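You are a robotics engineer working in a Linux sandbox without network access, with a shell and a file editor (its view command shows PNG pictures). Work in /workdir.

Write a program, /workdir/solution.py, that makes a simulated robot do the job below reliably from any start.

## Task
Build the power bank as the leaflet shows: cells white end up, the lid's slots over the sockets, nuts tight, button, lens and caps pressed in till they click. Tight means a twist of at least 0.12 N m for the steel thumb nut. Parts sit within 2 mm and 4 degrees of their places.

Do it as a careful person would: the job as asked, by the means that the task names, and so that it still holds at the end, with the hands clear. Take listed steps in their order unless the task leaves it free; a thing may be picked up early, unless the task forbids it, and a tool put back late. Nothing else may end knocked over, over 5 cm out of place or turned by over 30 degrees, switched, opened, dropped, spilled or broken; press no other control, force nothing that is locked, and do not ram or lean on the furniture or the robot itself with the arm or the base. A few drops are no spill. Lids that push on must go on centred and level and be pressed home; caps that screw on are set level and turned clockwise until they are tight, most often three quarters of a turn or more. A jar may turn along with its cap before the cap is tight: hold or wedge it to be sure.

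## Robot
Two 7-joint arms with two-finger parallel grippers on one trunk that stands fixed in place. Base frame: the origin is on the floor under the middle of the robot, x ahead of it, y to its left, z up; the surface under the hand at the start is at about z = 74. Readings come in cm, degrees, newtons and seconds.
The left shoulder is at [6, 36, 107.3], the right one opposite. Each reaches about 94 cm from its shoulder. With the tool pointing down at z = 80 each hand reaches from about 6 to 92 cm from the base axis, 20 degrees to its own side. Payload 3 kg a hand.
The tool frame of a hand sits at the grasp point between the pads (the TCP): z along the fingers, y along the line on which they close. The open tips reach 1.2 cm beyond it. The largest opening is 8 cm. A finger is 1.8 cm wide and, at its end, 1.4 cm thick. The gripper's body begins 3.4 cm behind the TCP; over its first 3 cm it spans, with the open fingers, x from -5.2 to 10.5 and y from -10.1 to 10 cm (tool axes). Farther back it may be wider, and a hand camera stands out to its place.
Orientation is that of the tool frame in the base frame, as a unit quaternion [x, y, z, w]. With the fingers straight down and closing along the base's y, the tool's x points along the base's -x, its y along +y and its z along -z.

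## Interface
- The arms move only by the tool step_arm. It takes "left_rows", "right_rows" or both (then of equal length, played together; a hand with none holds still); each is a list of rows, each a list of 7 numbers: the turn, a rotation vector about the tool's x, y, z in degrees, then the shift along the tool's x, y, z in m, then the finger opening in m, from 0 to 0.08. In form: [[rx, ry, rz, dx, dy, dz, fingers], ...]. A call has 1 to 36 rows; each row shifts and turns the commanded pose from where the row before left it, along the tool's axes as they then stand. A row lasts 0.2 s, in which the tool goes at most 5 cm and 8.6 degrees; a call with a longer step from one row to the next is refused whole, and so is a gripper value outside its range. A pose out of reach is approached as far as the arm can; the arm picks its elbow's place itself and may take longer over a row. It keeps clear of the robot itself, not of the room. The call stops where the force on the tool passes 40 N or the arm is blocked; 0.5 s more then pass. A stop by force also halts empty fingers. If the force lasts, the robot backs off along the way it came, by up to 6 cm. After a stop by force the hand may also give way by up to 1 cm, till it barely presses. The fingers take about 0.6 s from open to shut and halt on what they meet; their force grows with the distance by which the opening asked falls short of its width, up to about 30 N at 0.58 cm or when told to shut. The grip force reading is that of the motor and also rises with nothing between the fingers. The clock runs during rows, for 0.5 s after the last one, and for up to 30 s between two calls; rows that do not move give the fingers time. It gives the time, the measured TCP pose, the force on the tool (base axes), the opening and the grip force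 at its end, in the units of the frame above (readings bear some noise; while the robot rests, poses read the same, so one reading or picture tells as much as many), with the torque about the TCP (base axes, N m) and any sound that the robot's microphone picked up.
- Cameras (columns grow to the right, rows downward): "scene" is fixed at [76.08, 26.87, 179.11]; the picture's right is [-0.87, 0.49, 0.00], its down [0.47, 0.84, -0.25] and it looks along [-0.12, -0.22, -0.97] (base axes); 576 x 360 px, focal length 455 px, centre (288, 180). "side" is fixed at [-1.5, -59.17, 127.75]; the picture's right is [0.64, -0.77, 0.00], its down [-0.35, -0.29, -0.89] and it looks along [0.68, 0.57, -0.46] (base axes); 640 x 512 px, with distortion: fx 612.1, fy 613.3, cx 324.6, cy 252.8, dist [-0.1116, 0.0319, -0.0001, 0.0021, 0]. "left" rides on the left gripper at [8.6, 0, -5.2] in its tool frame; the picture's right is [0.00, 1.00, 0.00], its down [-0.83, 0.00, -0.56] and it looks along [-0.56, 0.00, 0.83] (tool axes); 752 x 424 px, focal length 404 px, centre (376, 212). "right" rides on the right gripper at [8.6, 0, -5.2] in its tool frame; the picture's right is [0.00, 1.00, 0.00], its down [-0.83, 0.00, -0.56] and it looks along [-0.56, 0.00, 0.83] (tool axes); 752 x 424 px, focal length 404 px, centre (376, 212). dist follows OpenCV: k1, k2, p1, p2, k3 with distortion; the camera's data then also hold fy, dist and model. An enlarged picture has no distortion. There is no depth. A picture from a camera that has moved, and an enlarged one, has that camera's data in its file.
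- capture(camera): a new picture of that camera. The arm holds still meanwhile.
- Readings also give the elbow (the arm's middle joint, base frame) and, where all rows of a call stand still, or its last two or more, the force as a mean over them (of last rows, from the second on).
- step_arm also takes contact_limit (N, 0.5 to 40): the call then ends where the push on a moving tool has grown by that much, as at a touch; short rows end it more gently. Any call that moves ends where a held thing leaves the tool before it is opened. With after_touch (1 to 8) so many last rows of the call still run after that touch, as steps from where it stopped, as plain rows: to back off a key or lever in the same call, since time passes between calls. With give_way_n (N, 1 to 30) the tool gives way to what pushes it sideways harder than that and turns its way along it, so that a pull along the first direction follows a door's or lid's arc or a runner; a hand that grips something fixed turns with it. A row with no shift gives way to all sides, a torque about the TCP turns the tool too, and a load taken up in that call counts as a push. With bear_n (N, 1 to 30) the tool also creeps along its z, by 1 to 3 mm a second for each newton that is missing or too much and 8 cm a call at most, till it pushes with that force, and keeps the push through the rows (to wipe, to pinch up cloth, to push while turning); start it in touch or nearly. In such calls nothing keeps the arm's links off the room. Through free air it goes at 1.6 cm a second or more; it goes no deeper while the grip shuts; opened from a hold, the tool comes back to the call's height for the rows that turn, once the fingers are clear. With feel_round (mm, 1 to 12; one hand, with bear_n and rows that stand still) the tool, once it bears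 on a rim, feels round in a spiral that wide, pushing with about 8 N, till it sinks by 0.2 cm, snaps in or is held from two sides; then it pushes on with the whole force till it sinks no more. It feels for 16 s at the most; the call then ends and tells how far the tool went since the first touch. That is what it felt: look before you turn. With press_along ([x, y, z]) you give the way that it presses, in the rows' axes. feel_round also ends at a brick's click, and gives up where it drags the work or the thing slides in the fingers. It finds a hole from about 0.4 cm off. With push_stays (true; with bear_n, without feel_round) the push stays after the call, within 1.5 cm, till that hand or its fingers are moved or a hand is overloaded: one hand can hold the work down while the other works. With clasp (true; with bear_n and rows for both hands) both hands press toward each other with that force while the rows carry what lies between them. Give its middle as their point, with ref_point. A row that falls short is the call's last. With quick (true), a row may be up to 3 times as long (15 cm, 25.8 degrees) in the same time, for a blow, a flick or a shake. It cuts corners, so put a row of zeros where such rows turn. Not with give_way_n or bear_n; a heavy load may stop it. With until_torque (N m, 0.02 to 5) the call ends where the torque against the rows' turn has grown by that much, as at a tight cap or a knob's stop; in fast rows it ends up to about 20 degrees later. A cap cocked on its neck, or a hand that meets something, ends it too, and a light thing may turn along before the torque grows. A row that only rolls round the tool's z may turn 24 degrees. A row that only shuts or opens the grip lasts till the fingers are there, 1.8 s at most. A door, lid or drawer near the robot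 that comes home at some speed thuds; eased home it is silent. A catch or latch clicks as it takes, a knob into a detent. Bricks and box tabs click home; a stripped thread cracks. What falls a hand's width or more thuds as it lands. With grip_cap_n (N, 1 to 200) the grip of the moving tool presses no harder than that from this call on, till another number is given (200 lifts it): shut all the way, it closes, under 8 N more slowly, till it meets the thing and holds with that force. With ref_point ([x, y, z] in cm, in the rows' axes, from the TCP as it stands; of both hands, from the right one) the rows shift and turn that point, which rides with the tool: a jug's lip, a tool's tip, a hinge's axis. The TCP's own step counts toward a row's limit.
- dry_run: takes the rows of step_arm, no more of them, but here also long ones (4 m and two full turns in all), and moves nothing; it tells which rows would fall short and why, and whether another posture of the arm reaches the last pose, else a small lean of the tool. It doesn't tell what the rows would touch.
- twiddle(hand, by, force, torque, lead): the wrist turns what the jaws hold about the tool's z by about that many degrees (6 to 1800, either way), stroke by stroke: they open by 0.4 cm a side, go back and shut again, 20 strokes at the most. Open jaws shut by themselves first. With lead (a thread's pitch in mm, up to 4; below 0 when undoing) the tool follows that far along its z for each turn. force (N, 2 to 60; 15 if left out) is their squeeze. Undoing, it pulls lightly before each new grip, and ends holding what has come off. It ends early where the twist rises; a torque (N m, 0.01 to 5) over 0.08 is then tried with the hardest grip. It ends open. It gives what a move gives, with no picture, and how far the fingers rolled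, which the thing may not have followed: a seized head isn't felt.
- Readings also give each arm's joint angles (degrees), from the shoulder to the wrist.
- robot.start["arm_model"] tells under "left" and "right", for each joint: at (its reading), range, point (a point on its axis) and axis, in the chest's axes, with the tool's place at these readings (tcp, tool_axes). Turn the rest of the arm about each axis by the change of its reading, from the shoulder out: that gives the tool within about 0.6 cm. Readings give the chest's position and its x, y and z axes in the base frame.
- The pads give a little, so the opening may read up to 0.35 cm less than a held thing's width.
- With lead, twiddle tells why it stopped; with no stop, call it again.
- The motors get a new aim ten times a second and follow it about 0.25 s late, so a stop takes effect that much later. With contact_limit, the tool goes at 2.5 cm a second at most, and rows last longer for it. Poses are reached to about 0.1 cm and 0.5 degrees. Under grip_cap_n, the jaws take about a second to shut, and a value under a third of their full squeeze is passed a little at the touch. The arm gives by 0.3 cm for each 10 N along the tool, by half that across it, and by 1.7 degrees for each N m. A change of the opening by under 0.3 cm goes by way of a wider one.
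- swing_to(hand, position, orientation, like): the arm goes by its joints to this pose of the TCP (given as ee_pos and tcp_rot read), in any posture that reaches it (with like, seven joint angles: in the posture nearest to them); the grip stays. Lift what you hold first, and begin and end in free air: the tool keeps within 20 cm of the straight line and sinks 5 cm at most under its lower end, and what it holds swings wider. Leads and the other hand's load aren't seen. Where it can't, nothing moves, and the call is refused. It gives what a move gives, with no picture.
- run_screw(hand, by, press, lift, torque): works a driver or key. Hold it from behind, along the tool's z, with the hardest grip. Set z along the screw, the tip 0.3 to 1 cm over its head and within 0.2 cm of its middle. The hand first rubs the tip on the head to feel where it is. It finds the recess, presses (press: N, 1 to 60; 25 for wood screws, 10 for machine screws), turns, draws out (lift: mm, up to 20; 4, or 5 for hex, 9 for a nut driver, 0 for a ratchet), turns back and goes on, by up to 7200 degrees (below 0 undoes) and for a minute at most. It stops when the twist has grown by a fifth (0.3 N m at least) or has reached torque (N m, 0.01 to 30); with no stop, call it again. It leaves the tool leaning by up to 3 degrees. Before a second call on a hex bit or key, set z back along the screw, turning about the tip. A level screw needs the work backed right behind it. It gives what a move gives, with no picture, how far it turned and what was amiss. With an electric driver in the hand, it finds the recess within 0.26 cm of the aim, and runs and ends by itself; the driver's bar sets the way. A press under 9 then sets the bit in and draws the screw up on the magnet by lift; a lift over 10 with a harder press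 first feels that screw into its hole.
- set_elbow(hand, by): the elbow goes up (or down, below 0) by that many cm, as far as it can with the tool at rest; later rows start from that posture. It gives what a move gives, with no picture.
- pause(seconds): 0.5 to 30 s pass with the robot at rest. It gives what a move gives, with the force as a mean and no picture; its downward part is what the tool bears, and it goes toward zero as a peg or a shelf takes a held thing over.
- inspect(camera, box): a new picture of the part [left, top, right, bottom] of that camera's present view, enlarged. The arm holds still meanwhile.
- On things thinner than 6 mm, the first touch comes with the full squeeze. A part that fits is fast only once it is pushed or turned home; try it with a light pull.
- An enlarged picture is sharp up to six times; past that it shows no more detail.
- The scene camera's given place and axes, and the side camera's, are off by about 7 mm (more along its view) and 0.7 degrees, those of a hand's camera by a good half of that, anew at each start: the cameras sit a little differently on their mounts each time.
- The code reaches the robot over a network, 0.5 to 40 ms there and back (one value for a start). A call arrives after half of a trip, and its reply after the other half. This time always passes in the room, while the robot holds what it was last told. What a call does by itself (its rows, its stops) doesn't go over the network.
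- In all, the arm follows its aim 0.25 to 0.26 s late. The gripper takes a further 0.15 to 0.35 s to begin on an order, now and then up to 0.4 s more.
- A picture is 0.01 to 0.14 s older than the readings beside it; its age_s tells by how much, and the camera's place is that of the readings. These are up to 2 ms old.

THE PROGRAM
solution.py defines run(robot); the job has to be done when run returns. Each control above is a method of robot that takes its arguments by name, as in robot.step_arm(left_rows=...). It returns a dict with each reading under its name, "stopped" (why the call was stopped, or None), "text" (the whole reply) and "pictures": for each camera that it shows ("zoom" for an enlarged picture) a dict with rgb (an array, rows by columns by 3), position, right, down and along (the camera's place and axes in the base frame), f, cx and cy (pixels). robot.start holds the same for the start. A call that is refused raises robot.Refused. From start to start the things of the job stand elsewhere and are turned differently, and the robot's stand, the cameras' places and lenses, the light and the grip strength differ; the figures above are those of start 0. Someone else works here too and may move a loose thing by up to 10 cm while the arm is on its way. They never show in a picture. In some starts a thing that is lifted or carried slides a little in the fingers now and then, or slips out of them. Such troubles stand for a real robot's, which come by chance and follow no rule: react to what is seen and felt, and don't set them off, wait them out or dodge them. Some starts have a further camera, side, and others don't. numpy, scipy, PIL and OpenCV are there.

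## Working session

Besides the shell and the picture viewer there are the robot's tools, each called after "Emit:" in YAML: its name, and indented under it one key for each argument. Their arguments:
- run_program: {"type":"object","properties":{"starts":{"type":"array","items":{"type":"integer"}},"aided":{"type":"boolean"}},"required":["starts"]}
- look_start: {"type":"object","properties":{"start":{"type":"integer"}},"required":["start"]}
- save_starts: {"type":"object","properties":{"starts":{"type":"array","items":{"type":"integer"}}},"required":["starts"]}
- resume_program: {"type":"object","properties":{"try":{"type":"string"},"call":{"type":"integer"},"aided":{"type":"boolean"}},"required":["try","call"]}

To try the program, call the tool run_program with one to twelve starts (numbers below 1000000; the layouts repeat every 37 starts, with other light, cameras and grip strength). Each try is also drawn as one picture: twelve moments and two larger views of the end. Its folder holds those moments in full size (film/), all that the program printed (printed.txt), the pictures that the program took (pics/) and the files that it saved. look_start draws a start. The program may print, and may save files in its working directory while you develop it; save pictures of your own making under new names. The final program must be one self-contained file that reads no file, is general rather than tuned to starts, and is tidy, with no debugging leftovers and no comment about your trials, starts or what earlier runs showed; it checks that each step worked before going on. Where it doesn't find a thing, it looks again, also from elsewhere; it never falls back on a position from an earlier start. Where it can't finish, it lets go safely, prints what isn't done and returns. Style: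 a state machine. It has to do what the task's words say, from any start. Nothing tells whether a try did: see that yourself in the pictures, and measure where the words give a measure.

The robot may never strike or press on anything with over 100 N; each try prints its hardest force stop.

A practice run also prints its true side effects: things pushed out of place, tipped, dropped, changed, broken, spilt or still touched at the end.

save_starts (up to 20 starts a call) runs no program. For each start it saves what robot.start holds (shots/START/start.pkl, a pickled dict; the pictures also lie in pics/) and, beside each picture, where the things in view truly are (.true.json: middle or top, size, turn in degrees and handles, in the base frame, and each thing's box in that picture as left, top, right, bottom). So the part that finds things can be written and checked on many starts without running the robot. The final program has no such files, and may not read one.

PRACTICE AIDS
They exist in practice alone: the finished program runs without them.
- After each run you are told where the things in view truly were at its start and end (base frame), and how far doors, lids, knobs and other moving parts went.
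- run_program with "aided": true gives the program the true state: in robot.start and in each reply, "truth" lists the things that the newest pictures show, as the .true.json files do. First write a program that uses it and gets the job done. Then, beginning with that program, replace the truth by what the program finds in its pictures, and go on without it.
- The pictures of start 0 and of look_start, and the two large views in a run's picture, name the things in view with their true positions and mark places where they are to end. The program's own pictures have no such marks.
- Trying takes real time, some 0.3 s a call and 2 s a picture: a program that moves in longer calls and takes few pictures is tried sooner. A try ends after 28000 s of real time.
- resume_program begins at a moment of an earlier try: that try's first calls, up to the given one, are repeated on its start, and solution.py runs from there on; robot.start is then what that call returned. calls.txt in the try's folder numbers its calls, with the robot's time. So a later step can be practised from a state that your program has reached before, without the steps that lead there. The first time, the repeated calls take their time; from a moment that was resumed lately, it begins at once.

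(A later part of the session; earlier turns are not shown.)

```bash
cd /workdir; ls; ls src dev runs | head -150; wc -l src/*.py
```

```text
__pycache__
backup
data
dev
pics
runs
shots
solution.py
src
start0
v
dev:
M0.pkl
M1.pkl
dv.py
e1.py
e10.py
e11.py
e12.py
e13.py
e14.py
e15.py
e16.py
e17.py
e18.py
e19.py
e2.py
e20.py
e21.py
e22.py
e23.py
e24.py
e25.py
e3.py
e4.py
e5.py
e6.py
e7.py
e8.py
e9.py
grid.py
lib0.py
m0.npy
m0b.npy
mk
mont.py
old.py
t1.py
t10.py
t11.py
t12.py
t13.py
t2.py
t3.py
t4.py
t5.py
t6.py
t7.py
t8.py
t9.py
tclose.py
tfind.py
tplan.py
xl.py

runs:
004_start0
005_start0
006_start0
007_start0
008_start37
008_start38
008_start39
008_start40
009_start0
010_start0
011_start37
011_start39
012_start39
013_start0
014_start0
015_start0
016_start0
017_start0
017_start111
017_start148
017_start37
017_start74
018_start0
018_start74
019_start0
020_start0
021_start0
022_start0
023_start0
024_start0
025_start0
026_start0
027_start0
028_start185
028_start186
029_start185
030_start185
031_start0
032_start185
032_start186
032_start187
032_start188
032_start189
032_start190
032_start191
032_start192
032_start193
032_start194
032_start195
032_start196
033_start191
033_start199
033_start200
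033_start202
033_start205
033_start207
034_start197
034_start198
034_start201
034_start203
034_start204
034_start206
034_start208
034_start209
034_start210
034_start211
035_start191
036_start191

src:
a_geometry.py
b_shapes.py
c_models.py
d_vision.py
e_robot.py
f_kinds.py
g_finding.py
h_room.py
i_plan.py
j_looking.py
k_job.py
   101 src/a_geometry.py
   156 src/b_shapes.py
   128 src/c_models.py
   281 src/d_vision.py
   170 src/e_robot.py
   162 src/f_kinds.py
   233 src/g_finding.py
    87 src/h_room.py
   265 src/i_plan.py
   137 src/j_looking.py
   396 src/k_job.py
  2116 total
```

```bash
cd /workdir; cat src/a_geometry.py src/b_shapes.py src/c_models.py
```

```text
import heapq
import itertools
import math
from collections import Counter
from dataclasses import dataclass
from functools import cache, cached_property, lru_cache, partial

import cv2
import numpy as np
from scipy.optimize import least_squares
from scipy.spatial import ConvexHull
from scipy.spatial.transform import Rotation

cv2.setNumThreads(1)

# ----------------------------------------------------------------------------------------------
# Geometry. Lengths are in cm, angles in degrees, poses are 4 x 4 matrices.
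# ----------------------------------------------------------------------------------------------

EX, EY, EZ = np.eye(3)


def unit(v):
    return np.asarray(v, float) / max(math.hypot(*v), 1e-12)


def shift(x=0.0, y=0.0, z=0.0):
    pose = np.eye(4)
    pose[:3, 3] = x, y, z
    return pose


def turn(axis, degrees):
    pose = np.eye(4)
    pose[:3, :3] = cv2.Rodrigues(unit(axis) * math.radians(degrees))[0]
    return pose


def twist(six):
    """The pose made of a shift (three numbers) and a rotation vector (three more)."""
    pose = shift(*six[:3])
    pose[:3, :3] = cv2.Rodrigues(np.radians(np.asarray(six[3:], float)))[0]
    return pose


def untwist(pose):
    return np.r_[pose[:3, 3], Rotation.from_matrix(pose[:3, :3]).as_rotvec(degrees=True)]


def inverse(pose):
    out = np.eye(4)
    out[:3, :3] = pose[:3, :3].T
    out[:3, 3] = -pose[:3, :3].T @ pose[:3, 3]
    return out


def apply(pose, points):
    return np.asarray(points, float) @ pose[:3, :3].T + pose[:3, 3]


def frame(origin, z, x):
    """The pose at origin whose z axis is z and whose x axis is as near to x as can be."""
    z = unit(z)
    x = unit(np.asarray(x, float) - z * np.dot(x, z))
    pose = shift(*origin)
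    pose[:3, :3] = np.array([x, np.cross(z, x), z]).T
    return pose


def placed(pose, origin):
    out = pose.copy()
    out[:3, 3] = origin
    return out


def raised(pose, by):
    return shift(0, 0, by) @ pose


def flat(x, y, z, yaw):
    return shift(x, y, z) @ turn(EZ, yaw)


def yaw_of(pose):
    return math.degrees(math.atan2(pose[1, 0], pose[0, 0]))


def angle_between(a, b):
    return math.degrees(math.acos(max(-1.0, min(unit(a) @ unit(b), 1.0))))


def turn_between(a, b):
    return float(np.linalg.norm(untwist(inverse(a) @ b)[3:]))


def wrap(degrees, period=360.0):
    return (degrees + period / 2) % period - period / 2


def distance(a, b):
    return math.dist(a, b)


# ----------------------------------------------------------------------------------------------
# Shapes: the edges that show in a picture, and convex solids that hide what lies behind them
# ----------------------------------------------------------------------------------------------

class Shape:
    def __init__(self, spacing=0.25, outline_only=False):
        self.spacing = spacing
        self.outline_only = outline_only    # for a dark thing with soft edges
        self.points = np.zeros((0, 3))
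        self.tangents = np.zeros((0, 3))
        self.solids = []        # (normals, offsets): inside is normals @ p <= offsets
        self.barrels = []       # (x, y, z0, z1, r0, r1): their outline depends on the view
        self.corners = []       # the corner points of each solid
        self.skin = np.zeros((0, 3))

    def line(self, a, b):
        a, b = np.array(a, float), np.array(b, float)
        n = max(2, round(distance(a, b) / self.spacing))
        self.points = np.vstack([self.points, a + np.outer((np.arange(n) + 0.5) / n, b - a)])
        self.tangents = np.vstack([self.tangents, np.tile(unit(b - a), (n, 1))])
        return self

    def circle(self, x, y, z, r):
        n = max(14, round(2 * math.pi * r / self.spacing))
        a = 2 * math.pi * (np.arange(n) + 0.5) / n
        self.points = np.vstack([self.points, np.c_[x + r * np.cos(a), y + r * np.sin(a), np.full(n, z)]])
        self.tangents = np.vstack([self.tangents, np.c_[-np.sin(a), np.cos(a), np.zeros(n)]])
        return self

    def rectangle(self, x, y, z, length, width, corner=0.0):
        a, b = length / 2, width / 2
        for s in (-1, 1):
            self.line((x - a + corner, y + s * b, z), (x + a - corner, y + s * b, z))
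            self.line((x + s * a, y - b + corner, z), (x + s * a, y + b - corner, z))
        return self

    def block(self, x, y, z0, z1, length, width):
        """A box that hides things but has no edges to look for."""
        low, high = np.array([x - length / 2, y - width / 2, z0]), np.array([x + length / 2, y + width / 2, z1])
        self.solids.append((np.vstack([np.eye(3), -np.eye(3)]), np.r_[high, -low]))
        self.corners.append(np.array(list(itertools.product(*zip(low, high)))))
        axes = [np.linspace(a, b, 2 + int((b - a) / 0.5)) for a, b in zip(low, high)]
        grid = np.stack(np.meshgrid(*axes), -1).reshape(-1, 3)
        self.skin = np.vstack([self.skin, grid[((grid == low) | (grid == high)).any(1)]])
        return self

    def box(self, x, y, z0, z1, length, width, corner=0.0, foot=True):
        self.rectangle(x, y, z1, length, width, corner)
        if foot:
            self.rectangle(x, y, z0, length, width, corner)
        if not corner and z1 - z0 > 0.25:
            for a in (-length / 2, length / 2):
                for b in (-width / 2, width / 2):
                    self.line((x + a, y + b, z0), (x + a, y + b, z1))
        return self.block(x, y, z0, z1, length, width)

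    def barrel(self, x, y, z0, z1, r0, r1=None, rims=(True, True)):
        r1 = r0 if r1 is None else r1
        for z, r, shows in zip((z0, z1), (r0, r1), rims):
            if shows:
                self.circle(x, y, z, r)
        self.barrels.append((x, y, z0, z1, r0, r1))
        a = np.arange(20) * math.pi / 10
        slope = (r0 - r1) / (z1 - z0)
        sides = np.c_[np.cos(a), np.sin(a), np.full(20, slope)] / math.hypot(1, slope)
        offsets = sides @ [x, y, z0] + 0.987 * r0 / math.hypot(1, slope)
        self.solids.append((np.vstack([sides, EZ, -EZ]), np.r_[offsets, z1, -z0]))
        self.corners.append(np.vstack([np.c_[x + r * np.cos(a), y + r * np.sin(a), np.full(20, z)]
                                       for z, r in ((z0, r0), (z1, r1))]))
        for t in np.linspace(0, 1, 2 + int((z1 - z0) / 0.5)):
            r = r0 + t * (r1 - r0)
            ring = np.c_[x + r * np.cos(a[::2]), y + r * np.sin(a[::2]), np.full(10, z0 + t * (z1 - z0))]
            self.skin = np.vstack([self.skin, ring])
        return self

    def hull(self, corners):
        """A convex solid with no edges to look for."""
        planes = np.unique(ConvexHull(corners).equations.round(6), axis=0)
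        self.solids.append((planes[:, :3], -planes[:, 3]))
        return self

    def moved(self, pose):
        """The same shape, which must have no barrels, in another frame."""
        self.points, self.skin = apply(pose, self.points), apply(pose, self.skin)
        self.tangents = self.tangents @ pose[:3, :3].T
        self.corners = [apply(pose, corners) for corners in self.corners]
        self.solids = [(normals @ pose[:3, :3].T, offsets + normals @ pose[:3, :3].T @ pose[:3, 3])
                       for normals, offsets in self.solids]
        return self

    @cached_property
    def ball(self):
        """The centre and the radius of a ball round the finished shape."""
        centre = (self.skin.min(0) + self.skin.max(0)) / 2
        return centre, float(np.linalg.norm(self.skin - centre, axis=1).max()) + 0.1

    def edges(self, eye):
        """Points and tangents of all edges and outlines, for an eye at this place in the shape's frame."""
        points, tangents = [self.points], [self.tangents]
        for x, y, z0, z1, r0, r1 in self.barrels:
            away = math.hypot(eye[0] - x, eye[1] - y)
            reach = r0 + (r1 - r0) * (eye[2] - z0) / (z1 - z0)
            if away <= abs(reach) * 1.05:
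                continue
            n = max(2, round((z1 - z0) / self.spacing))
            for s in (-1, 1):
                a = math.atan2(eye[1] - y, eye[0] - x) + s * math.acos(reach / away)
                low = np.array([x + r0 * math.cos(a), y + r0 * math.sin(a), z0])
                high = np.array([x + r1 * math.cos(a), y + r1 * math.sin(a), z1])
                points.append(low + np.outer((np.arange(n) + 0.5) / n, high - low))
                tangents.append(np.tile(unit(high - low), (n, 1)))
        return np.vstack(points), np.vstack(tangents)

    def visible(self, points, tangents, eye):
        """Which of these edge points the eye can make out."""
        seen = ~self.hides(points, eye)
        if self.outline_only:
            aside = np.cross(tangents, points - eye)
            aside *= 0.03 / np.maximum(np.linalg.norm(aside, axis=1, keepdims=True), 1e-9)
            seen &= ~(self.hides(2 * (points + aside) - eye, eye) & self.hides(2 * (points - aside) - eye, eye))
        return seen

    def hides(self, points, eye, grow=-0.012):
        """Which of the points lie behind or inside this shape, seen from the eye."""
        hidden = np.zeros(len(points), bool)
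        for normals, offsets in self.solids:
            levels = normals @ points.T
            rate = (normals @ eye)[:, None] - levels
            at = (offsets[:, None] + grow - levels) / np.where(np.abs(rate) < 1e-9, 1e-9, rate)
            enter = np.where(rate <= -1e-9, at, 0.0).max(0)
            leave = np.where(rate > -1e-9, at, 1.0).min(0)
            hidden |= np.maximum(enter, 0.0) < np.minimum(leave, 1.0)
        return hidden

    def holds_any(self, points, grow):
        """Whether one of the points lies inside this shape, grown by so much."""
        return any((normals @ points.T < offsets[:, None] + grow).all(0).any() for normals, offsets in self.solids)


def in_sight(points, eye, things, grow=0.04):
    """Which of the points the eye sees past these things, each a (shape, pose)."""
    shown = np.ones(len(points), bool)
    if len(points):
        middle = points.mean(0)
        sight, girth = middle - eye, np.linalg.norm(points - middle, axis=1).max()
        for shape, pose in things:
            centre = apply(pose, shape.ball[0]) - eye
            nearest = sight * max(0.0, min(centre @ sight / (sight @ sight), 1.0))
            if shown.any() and distance(centre, nearest) < shape.ball[1] + girth:
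                back = inverse(pose)
                shown[shown] = ~shape.hides(apply(back, points[shown]), apply(back, eye), grow)
    return shown


# ----------------------------------------------------------------------------------------------
# The kit's dimensions. A part's frame has x along its length and z up, as it sits in the power bank.
# The base's frame stands on the table, with x to the robot's right and y away from it.
# ----------------------------------------------------------------------------------------------

TABLE = 74.0
STUD_X, STUD_TOP = 3.8, 10.27
ROW_Y, CELL_PITCH, POCKET_TOP = 1.65, 2.1, 2.6
RACK_HOLES = [(x, y) for x in (-6.6, -2.2, 2.2, 6.6) for y in (-2.4, 2.4)]
FINGER_HALF_WIDTH, FINGER_THICKNESS, FINGER_TIP = 0.87, 1.43, 1.2


def base_shape():
    shape = Shape(0.27).box(0, 0, 0, 0.51, 12.38, 8.78, foot=False).block(0, 0, 0.5, 0.9, 9.6, 6.0)
    for s in (-1, 1):
        shape.box(s * 7.28, 0, 0, 0.23, 2.18, 2.355, foot=False).barrel(s * 7.405, 0, 0.23, 0.52, 0.458, rims=(0, 1))
        shape.box(s * 5.324, 0, 0.51, 0.985, 0.922, 3.965, foot=False)
        shape.box(0, s * 3.53, 0.51, 0.985, 5.97, 0.922, foot=False)
        shape.barrel(s * STUD_X, 0, 1.0, 10.04, 0.248, rims=(0, 0))
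        shape.barrel(s * STUD_X, 0, 10.04, STUD_TOP, 0.248, 0.103, rims=(0, 1))
        shape.rectangle(0, s * 1.646, 2.592, 8.452, 2.177).rectangle(0, s * 1.646, 1.076, 8.197, 0.716)
        for k in (-1, 1):
            shape.block(0, s * 1.646 + k * 1.04, 0.9, 2.592, 8.452, 0.1)
        for k in range(-2, 3):
            shape.block(k * 2.088, s * 1.646, 0.9, 2.592, 0.1, 2.177)
    return shape


def tray_shape():
    shape = Shape(0.6).box(0, 0, 0, 1.38, 27, 23, foot=False)
    shape.circle(-1.5, -8.5, 1.38, 0.39).circle(3, -8.5, 1.38, 0.55)
    return shape.rectangle(7.2, -8.5, 1.38, 1.33, 0.58).rectangle(11.2, -8.5, 1.38, 1.33, 0.58)


def rack_shape():
    shape = Shape(0.45).box(0, 0, 0, 2.0, 18, 9.6, foot=False)
    for x, y in RACK_HOLES:
        shape.circle(x, y, 2.0, 0.95)
    return shape


def leaflet_shape():
    """The leaflet's leaning board with its printed frames; the origin is the middle of its foot."""
    shape = Shape(0.8).box(0, 14.85, -0.3, 0, 42, 29.7, foot=False)
    for y in (0.85, 9.6, 18.25):
        shape.line((-20.15, y, 0), (20.15, y, 0))
    for k in range(6):
        shape.line(((k - 2.5) * 8.07, 9.6 if k in (2, 4) else 0.85, 0), ((k - 2.5) * 8.07, 26.8, 0))
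    return shape.moved(shift(0, 0, 0.25) @ turn(EX, 60)).block(0, 9.7, 0, 0.2, 42, 19.4)


def finger_edges(opening):
    """The edges of a hand's own fingers that face its camera, in the tool's frame."""
    shape = Shape(0.08)
    for s in (-1, 1):
        pad = opening / 2
        for y in (pad + 0.948, pad + FINGER_THICKNESS):
            shape.line((FINGER_HALF_WIDTH, s * y, -0.4), (FINGER_HALF_WIDTH, s * y, 0.8))
        shape.line((FINGER_HALF_WIDTH, s * (pad + 0.1), -0.51), (FINGER_HALF_WIDTH, s * (pad + 0.9), -0.51))
        shape.line((0.7, s * (pad + 0.1), 1.146), (0.7, s * (pad + 1.25), 1.146))
    return shape


def finger_solids(opening):
    shape = Shape()
    for s in (-1, 1):
        shape.block(0, s * (opening / 2 + 0.68), -0.6, 1.1, 1.76, 1.54)
        shape.block(0, s * (opening / 2 + 1.2), -3.4, -0.5, 2.1, 2.6)
    return shape


def cell_shape():
    shape = Shape(0.12).barrel(0, 0, 0.11, 6.4, 0.908, rims=(1, 0)).barrel(0, 0, 6.4, 6.5, 0.908, 0.758, rims=(0, 1))
    return shape.circle(0, 0, 6.5, 0.397)


def charger_shape():
    shape = Shape(0.15).box(0, 0, 0, 6.0, 5.78, 0.15)
    return shape.box(-1.3, -0.23, 2.6, 3.8, 1.2, 0.3).box(0.9, -0.14, 2.72, 3.72, 1.0, 0.12)


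def bar_shape():
    shape = Shape(0.15).box(0, 0, 0, 0.86, 8.49, 2.2).rectangle(0, 0, 0.86, 7.6, 0.715).rectangle(0, 0, 0, 8.2, 1.9)
    for k in range(4):
        shape.circle((k - 1.5) * CELL_PITCH, 0, 0.86, 0.213)
    return shape


def socket_board_shape():
    shape = Shape(0.15).box(0, 0, 0, 0.15, 8.8, 5.0, corner=0.35)
    shape.box(0, 0, 0.15, 0.917, 3.0, 1.39).box(-1.3, 1.7, 0.15, 0.69, 0.8, 0.8)
    for s in (-1, 1):
        shape.circle(s * STUD_X, 0, 0.15, 0.287).box(s * 1.3, -1.7, 0.15, 0.907, 1.36, 0.596)
    return shape


def sleeve_shape():
    shape = Shape(0.25)
    for z in (0, 7.73):
        shape.rectangle(0, 0, z, 9.57, 5.97, corner=0.55).rectangle(0, 0, z, 9.2, 5.6, corner=0.4)
    for s in (-1, 1):
        shape.block(0, s * 2.892, 0, 7.73, 9.1, 0.185).block(s * 4.692, 0, 0, 7.73, 0.185, 5.5)
        for t in (-1, 1):
            shape.barrel(s * 4.435, t * 2.635, 0, 7.73, 0.35, rims=(0, 0))
    return shape


def lid_shape():
    shape = Shape(0.15).box(0, 0, 0, 0.7, 9.6, 6.0, corner=0.5).rectangle(0, 0, 0.7, 2.99, 1.19)
    for s in (-1, 1):
        shape.circle(s * STUD_X, 0, 0.7, 0.277).rectangle(s * 1.3, -1.7, 0.7, 1.246, 0.506)
    return shape.circle(-1.3, 1.7, 0.7, 0.366).circle(1.3, 1.7, 0.7, 0.518)


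def nut_shape():
    shape = Shape(0.07).barrel(0, 0, 0, 0.416, 0.6, rims=(1, 0)).barrel(0, 0, 0.416, 1.173, 0.913, rims=(1, 0))
    return shape.barrel(0, 0, 1.173, 1.3, 0.913, 0.82, rims=(0, 1)).circle(0, 0, 1.3, 0.286).circle(0, 0, 0, 0.286)


def plug_shape(stem, head, top, crown):
    shape = Shape(0.07).barrel(0, 0, 0, 0.16, stem - 0.1, stem, rims=(1, 0)).barrel(0, 0, 0.16, 0.59, stem, rims=(0, 1))
    return shape.barrel(0, 0, 0.59, 1.275, head, rims=(1, top > 1.4)).barrel(0, 0, 1.275, top, head, crown, rims=(0, 1))


def cap_shape():
    return Shape(0.07, outline_only=True).box(0, 0, 0.65, 1.385, 1.56, 0.95).box(0, 0, 0.15, 0.65, 1.2, 0.42)
```

```bash
cd /workdir; cat src/d_vision.py src/e_robot.py
```

```text
# ----------------------------------------------------------------------------------------------
# Pictures, and the fitting of shapes to their edges
# ----------------------------------------------------------------------------------------------

FAINT_EDGE = 1.5                                    # a change of colour (Lab) below this is grain
EDGE_WEIGHTS = np.float32([1.0, 1.5, 1.5])
TABLE_COLOUR, TABLE_LAB = np.array([178, 173, 158]), np.array([71, -1, 8.5])
READING_SPREAD = np.array([0.008] * 3 + [0.035] * 3)    # how far a reading of the tool's pose may be off


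class View:
    """A picture of a hand's camera. `mount` is the camera's pose in the tool's frame."""

    def __init__(self, picture, tool, mount, screens=()):
        self.rgb = np.ascontiguousarray(picture["rgb"])
        self.f = float(picture["f"])
        self.centre = np.array([picture["cx"], picture["cy"]], float) - 0.5
        self.size = np.array(self.rgb.shape[1::-1])
        self.tool = tool
        self.screens = list(screens)    # (shape, pose) of what stands in the way, such as the fingers
        self.gain = np.ones(3, np.float32)
        self.set_mount(mount)

    def set_mount(self, mount):
        self.pose = self.tool @ mount
        self.eye = self.pose[:3, 3]

    @property
    @lru_cache(8)
    def lab(self):
        return cv2.cvtColor(cv2.GaussianBlur(self.rgb.astype(np.float32) / 255, (0, 0), 0.7), cv2.COLOR_RGB2Lab)

    def balance(self, furniture):
        """Takes the colour cast out of `colours`, by the bare table."""
        bare = self.open & ~self.cover(furniture, 0.5)
        if bare.mean() > 0.03:
            self.gain = np.float32(TABLE_COLOUR / np.maximum(np.median(self.rgb[bare], axis=0), 20))

    def colours(self, pixels=None):
        """The Lab colours at these pixels, or of the whole picture at half its size."""
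        small = cv2.pyrDown(self.rgb)
        rgb = small if pixels is None else self.sample(pixels[None] / 2, small)
        return cv2.cvtColor(np.minimum(rgb * self.gain / 255, 1), cv2.COLOR_RGB2Lab)

    def project(self, points):
        local = (np.asarray(points, float) - self.eye) @ self.pose[:3, :3]
        return self.centre + self.f * local[..., :2] / np.maximum(local[..., 2:], 1e-3)

    def rays(self, pixels):
        xy = (np.asarray(pixels, float) - self.centre) / self.f
        return np.concatenate([xy, np.ones(xy.shape[:-1] + (1,))], -1) @ self.pose[:3, :3].T

    def on_level(self, pixels, z):
        rays = self.rays(pixels)
        return self.eye + rays * (z - self.eye[2]) / np.minimum(rays[..., 2:], -1e-3)

    def scale(self, point):
        """Pixels to the cm at that point."""
        return self.f / max((point - self.eye) @ self.pose[:3, 2], 1.0)

    def shows(self, points, margin=3, screens=()):
        points = np.atleast_2d(points)
        pixels = self.project(points)
        shown = ((pixels > margin) & (pixels < self.size - 1 - margin)).all(1)
        shown[shown] = in_sight(points[shown], self.eye, [*self.screens, *screens])
        return shown

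    def cover(self, things, margin_cm=0.0):
        """The mask of the pixels that these (shape, pose) pairs take up."""
        mask = np.zeros(self.rgb.shape[:2], np.uint8)
        for shape, pose in things:
            width = 1 + 2 * round(margin_cm * self.scale(pose[:3, 3]))
            for corners in shape.corners:
                pixels = np.clip(self.project(apply(pose, corners)), -3e4, 3e4)
                hull = cv2.convexHull(np.round(pixels).astype(np.int32))
                cv2.polylines(cv2.fillConvexPoly(mask, hull, 1), [hull], True, 1, min(width, 200))
        return mask > 0

    @cached_property
    def open(self):
        """Where the picture is not taken up by the hand's own fingers."""
        return ~self.cover(self.screens, 0.12)

    @lru_cache(12)
    def edge_field(self, blur):
        """For each pixel: how clearly an edge runs there, as a vector at twice its normal's angle, and if it shows."""
        sharp = max(0.6, blur / 3)
        lab = cv2.GaussianBlur(self.lab, (0, 0), sharp)
        across, down = (cv2.Sobel(lab, -1, k, 1 - k, scale=(0.6 + sharp) / 4) for k in (1, 0))
        xx, yy, xy = (cv2.transform(a * b, EDGE_WEIGHTS[None] ** 2) for a, b in ((across, across), (down, down), (across, down)))
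        weight = self.open / (xx + yy + (5 * FAINT_EDGE) ** 2)
        layers = cv2.merge([(xx - yy) * weight, 2 * xy * weight, np.float32(self.open)])
        return cv2.GaussianBlur(layers, (0, 0), 0.7 * blur)

    def visible_edges(self, shape, pose, screens=(), framed=True):
        """The shape's edge points that this view should show, and the edges' normals in the picture."""
        eye = apply(inverse(pose), self.eye)
        points, tangents = shape.edges(eye)
        keep = shape.visible(points, tangents, eye)
        if framed:
            keep[keep] = self.shows(apply(pose, points[keep]), screens=screens)
        points, tangents = points[keep], tangents[keep]
        along = self.project(apply(pose, points + 0.01 * tangents)) - self.project(apply(pose, points))
        along /= np.maximum(np.linalg.norm(along, axis=1, keepdims=True), 1e-9)
        return points, np.c_[along[:, 1], -along[:, 0]]

    def sample(self, pixels, image=None):
        pixels = np.ascontiguousarray(pixels, np.float32)
        return cv2.remap(self.lab if image is None else image, pixels, None, cv2.INTER_LINEAR,
                         borderMode=cv2.BORDER_REPLICATE)

    def edge_strength(self, pixels, normals, reach):
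        """The change of colour across each edge point, at every whole offset up to reach."""
        offsets = np.arange(-reach - 1, reach + 2)
        grid = pixels[:, None] + offsets[None, :, None] * normals[:, None]
        along = np.c_[-normals[:, 1], normals[:, 0]][:, None]
        profile = sum(self.sample(grid + k * along) for k in (-1.5, 0, 1.5)) / 3
        change = (profile[:, 2:] - profile[:, :-2]) * EDGE_WEIGHTS
        return np.linalg.norm(change, axis=2)

    def find_edges(self, pixels, normals, reach):
        """For each edge point: the offset of the nearest good edge along its normal, and its strength."""
        strength = self.edge_strength(pixels, normals, reach + 1)
        middle = strength[:, 1:-1]
        peaks = (middle >= strength[:, :-2]) & (middle >= strength[:, 2:])
        offsets = np.arange(-reach, reach + 1)
        worth = np.sqrt(middle) * peaks * np.exp(-0.5 * (offsets / (0.8 * reach)) ** 2)
        best, rows = worth.argmax(1), np.arange(len(pixels))
        before, top, after = (strength[rows, best + k] for k in range(3))
        fraction = 0.5 * (before - after) / np.minimum(before - 2 * top + after, -1e-6)
        return offsets[best] + np.clip(fraction, -0.5, 0.5), top * peaks[rows, best]


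@dataclass
class Matches:
    """Edge points of a shape paired with the edges of one picture, in linear form."""
    misses: np.ndarray          # pixels from each picture edge to the shape's edge
    weights: np.ndarray
    by_thing: np.ndarray        # how the misses change with a twist of the shape's pose
    by_camera: np.ndarray       # and with a twist of the camera's
    scale: float


def match_edges(view, shape, pose, reach_cm, screens=()):
    points, normals = view.visible_edges(shape, pose, screens)
    scale = view.scale(pose[:3, 3])
    if not len(points):
        return Matches(np.zeros(0), np.zeros(0), np.zeros((0, 6)), np.zeros((0, 6)), scale)
    offsets, strength = view.find_edges(view.project(apply(pose, points)), normals,
                                        int(np.clip(reach_cm * scale, 2, 60)))
    to_camera = inverse(view.pose) @ pose
    seen = apply(to_camera, points)
    slope = view.f / seen[:, 2:] * np.c_[normals, -(normals * seen[:, :2]).sum(1) / seen[:, 2]]
    own = slope @ to_camera[:3, :3]
    return Matches(-offsets, np.clip((strength - FAINT_EDGE) / (2 * FAINT_EDGE), 0, 1),
                   np.c_[own, np.radians(np.cross(points, own))],
                   -np.c_[slope, np.radians(np.cross(seen, slope))], scale)


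def robust_step(matches, columns, prior_offset, prior_spread, reach_cm):
    """The change of the unknowns that best removes the misses. Each view may also be off by a reading's error."""
    size, count = len(prior_spread), len(matches)
    rows = []
    for k, (match, column) in enumerate(zip(matches, columns)):
        own = np.zeros((len(match.misses), 6 * count))
        own[:, 6 * k:6 * k + 6] = match.by_camera
        rows.append(np.c_[column, own])
    slopes = np.vstack(rows)
    misses = np.concatenate([m.misses for m in matches])
    sure = np.concatenate([m.weights for m in matches])
    width = np.concatenate([np.full(len(m.misses), max(0.8, 0.25 * reach_cm * m.scale)) for m in matches])
    stiffness = np.r_[prior_spread, np.tile(READING_SPREAD, count)] ** -2.0
    offset = np.r_[prior_offset, np.zeros(6 * count)]
    step = np.zeros(len(offset))
    for soften in (3, 2, 1.5, 1, 1, 1):
        weights = sure / (1 + ((misses + slopes @ step) / (soften * width)) ** 2) ** 2 / (1.5 * width) ** 2
        normal = slopes.T @ (slopes * weights[:, None]) + np.diag(stiffness)
        step = np.linalg.solve(normal, -slopes.T @ (weights * misses) - stiffness * offset)
    return step[:size]


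def narrowing(reach_cm, finest=0.04):
    while reach_cm > finest:
        yield reach_cm
        reach_cm *= 0.7
    yield finest


def fit_pose(views, shape, pose, spread, reach_cm, screens=(), about=None):
    """Moves the pose till the shape's edges lie on the pictures'.

    `spread` is how far it may be off at first, as shifts and turns of the frame `about` (its own if left out).
    """
    first = pivot = pose if about is None else about
    link = inverse(pose) @ pivot
    carry = np.kron(np.eye(2), link[:3, :3])
    carry[:3, 3:] = np.radians(np.cross(link[:3, 3], link[:3, :3].T).T)
    for reach in narrowing(reach_cm):
        matches = [match_edges(view, shape, pivot @ inverse(link), reach, screens) for view in views]
        pivot = pivot @ twist(robust_step(matches, [m.by_thing @ carry for m in matches],
                                          untwist(inverse(first) @ pivot), np.asarray(spread, float), reach))
    return pivot @ inverse(link)


def edge_hits(views, shape, pose, screens=(), within_cm=0.03):
    """For each visible edge point of the shape, how well a picture bears it out, from 0 to 1."""
    matches = [match_edges(view, shape, pose, 2 * within_cm, screens) for view in views]
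    return np.concatenate([m.weights * (np.abs(m.misses) < max(1.2, within_cm * m.scale)) for m in matches])


def support(views, shape, pose, screens=(), within_cm=0.03):
    """The share of the shape's visible edges that the pictures bear out."""
    hits = edge_hits(views, shape, pose, screens, within_cm)
    return float(hits.sum() / max(len(hits), 20))


def sweep(views, shape, poses, radius, step, count):
    """Slides the shape from each of the poses over the level, and returns the likeliest placings, best first."""
    xs, ys = (np.arange(-r, r + step / 2, step) for r in np.broadcast_to(radius, 2))
    offsets = np.stack(np.meshgrid(xs, ys), -1).reshape(-1, 2).astype(np.float32)
    fields = [view.edge_field(max(1, round(step * view.scale(poses[0][:3, 3])))) for view in views]
    found = []
    for pose in poses:
        sums = np.zeros((len(offsets), 2), np.float32)
        for view, field in zip(views, fields):
            points, normals = view.visible_edges(shape, pose, framed=False)
            some = np.linspace(0, len(points) - 1, min(len(points), 90)).astype(int)
            points, (nx, ny) = apply(pose, points[some]), normals[some].T.astype(np.float32)
            middle = view.project(points)
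            slopes = np.stack([view.project(points + e / 2) - view.project(points - e / 2) for e in (EX, EY)])
            pixels = (offsets @ slopes.reshape(2, -1).astype(np.float32)).reshape(len(offsets), -1, 2)
            seen = cv2.remap(field, pixels + middle.astype(np.float32), None, cv2.INTER_NEAREST)
            weights = np.zeros((len(points), 3, 2), np.float32)
            weights[:, 0, 0], weights[:, 1, 0], weights[:, 2, 1] = nx * nx - ny * ny, 2 * nx * ny, 1
            sums += seen.reshape(len(offsets), -1) @ weights.reshape(-1, 2) / len(points)
        hits, shown = sums.T
        score = (hits / np.maximum(shown + 0.2, 1.0)).reshape(len(ys), len(xs))
        peaks = np.flatnonzero(score == cv2.dilate(score, np.ones((5, 5))))
        found += [(score.flat[k], shift(*offsets[k]) @ pose) for k in peaks[np.argsort(-score.flat[peaks])[:2]]]
    return [pose for _, pose in sorted(found, key=lambda pair: -pair[0])[:count]]


def rough_mount(views, shape, pose, mount):
    """A first guess of a camera's mount and a standing shape's pose, from where each view alone shows the shape."""
    marks = np.vstack(shape.corners)[::7]
    seen = []
    for view in views:
        view.set_mount(mount)
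        fits = [fit_pose([view], shape, guess, [0.3, 0.3, 0.3, 0.5, 0.5, 2], 0.2)
                for guess in sweep([view], shape, [pose], 1.8, 0.12, 2)]
        seen.append(view.project(apply(max(fits, key=lambda fit: support([view], shape, fit, within_cm=0.05)), marks)))

    def misses(x):
        moved = apply(pose @ flat(x[0], x[1], 0, x[2]), marks)
        for view in views:
            view.set_mount(mount @ twist(x[3:]))
        return np.concatenate([x[3:] / 0.4, *((view.project(moved) - pixels).ravel() / view.scale(pose[:3, 3]) / 0.2
                                              for view, pixels in zip(views, seen))])

    x = least_squares(misses, np.zeros(9), loss="soft_l1", f_scale=0.5).x
    return pose @ flat(x[0], x[1], 0, x[2]), mount @ twist(x[3:])


def fit_mount(views, finger_views, shape, pose, spread, mount, reach_cm):
    """Fits a camera's mount and a shape's pose together. Finger views are (view, the fingers' shape)."""
    first_pose, first_mount = pose, mount
    for reach in narrowing(reach_cm):
        for view in [*views, *(view for view, _ in finger_views)]:
            view.set_mount(mount)
        of_shape = [match_edges(view, shape, pose, reach) for view in views]
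        of_fingers = [match_edges(view, fingers, view.tool, reach / 2) for view, fingers in finger_views]
        columns = [np.c_[m.by_thing, m.by_camera] for m in of_shape]
        columns += [np.c_[0 * m.by_thing, m.by_camera] for m in of_fingers]
        offset = np.r_[untwist(inverse(first_pose) @ pose), untwist(inverse(first_mount) @ mount)]
        step = robust_step(of_shape + of_fingers, columns, offset, np.r_[spread, [0.5] * 6], reach)
        pose, mount = pose @ twist(step[:6]), mount @ twist(step[6:])
    for view in [*views, *(view for view, _ in finger_views)]:
        view.set_mount(mount)
    return pose, mount


# ----------------------------------------------------------------------------------------------
# The robot's hands
# ----------------------------------------------------------------------------------------------

DOWN = frame((0, 0, 0), -EZ, -EX)
MAX_ROWS, MAX_OPENING = 36, 8.0
MIN_STRETCH, MAX_STRETCH, MAX_ROLL = 22.0, 71.0, 150.0


def leaning(direction):
    """The least turn that takes straight down to this direction."""
    return turn(np.cross(-EZ, direction), angle_between(-EZ, direction))


def pointing(origin, direction=-EZ, yaw=0.0):
    """The tool pose with the fingers along direction. At yaw 0 the camera is on the robot's side."""
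    return placed(leaning(direction) @ turn(EZ, yaw) @ DOWN, origin)


def tipped(heading, degrees):
    """Straight down, tipped by so many degrees toward a heading."""
    return (turn(EZ, heading) @ turn(EY, -degrees))[:3, :3] @ -EZ


def tool_yaw(pose):
    return yaw_of(inverse(leaning(pose[:3, 2])) @ pose @ inverse(DOWN))


def row_between(a, b, opening):
    step = untwist(inverse(a) @ b)
    return [*map(float, step[3:]), *map(float, step[:3] / 100), float(np.clip(opening, 0, MAX_OPENING)) / 100]


class Hand:
    def __init__(self, rig, name):
        self.rig, self.name = rig, name
        self.side = 1 if name == "left" else -1
        self.shoulder = np.array([6.0, 36.0 * self.side, 107.3])
        self.read(rig.robot.start)
        picture = rig.robot.start["pictures"][name]
        self.mount = twist([8.645, 0, -5.24, -26.82, -26.82, 87.1])     # the camera's design place, until calibrated
        self.lens = {key: picture[key] for key in ("f", "cx", "cy")}
        self.picture_size = np.array(picture["rgb"].shape[1::-1])
        self.aim, self.opening = self.pose, min(self.width, MAX_OPENING)

    def read(self, reply):
        self.pose = shift(*reply[f"{self.name}_ee_pos"])
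        self.pose[:3, :3] = Rotation.from_quat(reply[f"{self.name}_tcp_rot"]).as_matrix()
        self.width = reply[f"{self.name}_width"]
        self.force = np.array(reply.get(f"{self.name}_mean force", reply[f"{self.name}_ft_force"]), float)

    def heading(self, point):
        return math.degrees(math.atan2(point[1] - self.shoulder[1], point[0] - self.shoulder[0]))

    def roll(self, pose):
        """How far the wrist is rolled from the middle of its range at this pose."""
        return wrap(tool_yaw(pose) - self.heading(pose[:3, 3]) + 45 * self.side)

    def wrist(self, pose):
        """The middle of the wrist joint at this pose."""
        flange = pose[:3, 3] - 20.8 * pose[:3, 2]
        inward = self.shoulder - flange
        return flange + 8.8 * unit(inward - (inward @ pose[:3, 2]) * pose[:3, 2])

    def stretch(self, pose):
        return distance(self.wrist(pose), self.shoulder)

    def reaches(self, pose):
        return MIN_STRETCH < self.stretch(pose) < MAX_STRETCH and abs(self.roll(pose)) < MAX_ROLL

    def line(self, start, goal, pace=4.8, degrees=8.0):
        """Poses along a straight way, with the wrist rolling inside its range."""
        yaws = [self.roll(p) + self.heading(p[:3, 3]) - 45 * self.side for p in (start, goal)]
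        if abs(wrap(yaws[1] - yaws[0])) < 15:
            yaws[1] = yaws[0] + wrap(yaws[1] - yaws[0])
        leans = [untwist(leaning(p[:3, 2]))[3:] for p in (start, goal)]
        swing = abs(yaws[1] - yaws[0]) + distance(*leans)
        count = max(1, math.ceil(distance(start[:3, 3], goal[:3, 3]) / pace - 1e-6), math.ceil(swing / degrees))
        return [placed(twist([0, 0, 0, *(leans[0] + t * (leans[1] - leans[0]))])
                       @ turn(EZ, yaws[0] + t * (yaws[1] - yaws[0])) @ DOWN,
                       start[:3, 3] + t * (goal[:3, 3] - start[:3, 3])) for t in np.arange(1, count + 1) / count]

    def way(self, *goals, **pace):
        poses = [self.aim]
        for goal in goals:
            poses += self.line(poses[-1], goal, **pace)
        return poses[1:]

    def move(self, *goals, opening=None, rest=1, pace=4.8, **options):
        """Goes through the goals and rests some rows. Returns why it was stopped, or None."""
        if opening is not None:
            self.opening = opening
        poses = self.way(*goals, pace=pace)
        return self.rig.play({self: poses + [poses[-1] if poses else self.aim] * rest}, **options)

    def settle(self, goal, point=(0, 0, 0), within=0.05, **options):
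        """Goes to the goal, and corrects the aim till a point of the tool is where it should be."""
        stopped = self.move(goal, rest=2, **options)
        for share in (0.85, 0.5, 0.4, 0.4):
            miss = apply(self.pose, point) - apply(goal, point)
            if stopped or np.abs(miss).max() < within or np.abs(miss).max() > 1:
                break
            self.aim = shift(*(share * miss)) @ self.aim
            stopped = self.move(goal, **options)
        return stopped

    def grip(self, force):
        self.move(opening=0, grip_cap_n=force)

    def can_go(self, *goals):
        poses = [self.aim, *self.way(*goals, pace=25, degrees=30)]
        rows = [row_between(a, b, self.opening) for a, b in zip(poses, poses[1:])]
        return "every row is in reach" in self.rig.robot.dry_run(**{f"{self.name}_rows": rows})["text"]

    def seeing(self, target, away, direction=-EZ, yaw=0.0):
        """The tool pose from which the camera looks at the target from so far away."""
        camera = pointing((0, 0, 0), direction, yaw) @ self.mount
        return pointing(np.asarray(target) - away * camera[:3, 2] - camera[:3, 3], direction, yaw)

    def picture(self, box=None):
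        if box is None:
            picture = self.rig.robot.capture(camera=self.name)["pictures"][self.name]
        else:
            picture = self.rig.robot.inspect(camera=self.name, box=[int(b) for b in box])["pictures"]["zoom"]
        return View(picture, self.pose, self.mount, [(finger_solids(self.width), self.pose)])

    def zoom(self, points, margin_cm=0.0):
        """A picture enlarged so that it just holds the points."""
        seen = apply(inverse(self.pose @ self.mount), np.atleast_2d(points))
        pixels = [self.lens["cx"], self.lens["cy"]] + self.lens["f"] * seen[:, :2] / np.maximum(seen[:, 2:], 1)
        half = np.ptp(pixels, axis=0) / 2 + margin_cm * self.lens["f"] / max(seen[:, 2].mean(), 1)
        half = np.clip((half / self.picture_size).max(), 1 / 12, 1 / 2) * self.picture_size
        middle = np.clip((pixels.min(0) + pixels.max(0)) / 2, half, self.picture_size - half)
        return self.picture(np.r_[middle - half, middle + half])


class Rig:
    def __init__(self, robot):
        self.robot = robot
        self.reply = robot.start
        self.left, self.right = self.hands = [Hand(self, "left"), Hand(self, "right")]

    def other(self, hand):
        return self.right if hand is self.left else self.left

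    def call(self, control, **arguments):
        self.reply = getattr(self.robot, control)(**arguments)
        for hand in self.hands:
            hand.read(self.reply)
        return self.reply

    def play(self, ways, **options):
        """Plays a list of poses for one hand or for both. Returns why it was stopped, or None."""
        count = max(map(len, ways.values()))
        for first in range(0, count, MAX_ROWS):
            rows = {}
            for hand, way in ways.items():
                poses = [hand.aim] + (way + way[-1:] * (count - len(way)))[first:first + MAX_ROWS]
                rows[f"{hand.name}_rows"] = [row_between(a, b, hand.opening) for a, b in zip(poses, poses[1:])]
                hand.aim = poses[-1]
            stopped = self.call("step_arm", **rows, **options)["stopped"]
            if stopped or "bear_n" in options:
                for hand in ways:
                    kept_turn = "row's line" in str(stopped) and turn_between(hand.aim, hand.pose) < 0.8
                    hand.aim = placed(hand.aim, hand.pose[:3, 3]) if kept_turn else hand.pose
            if stopped:
                return stopped
        return None
```

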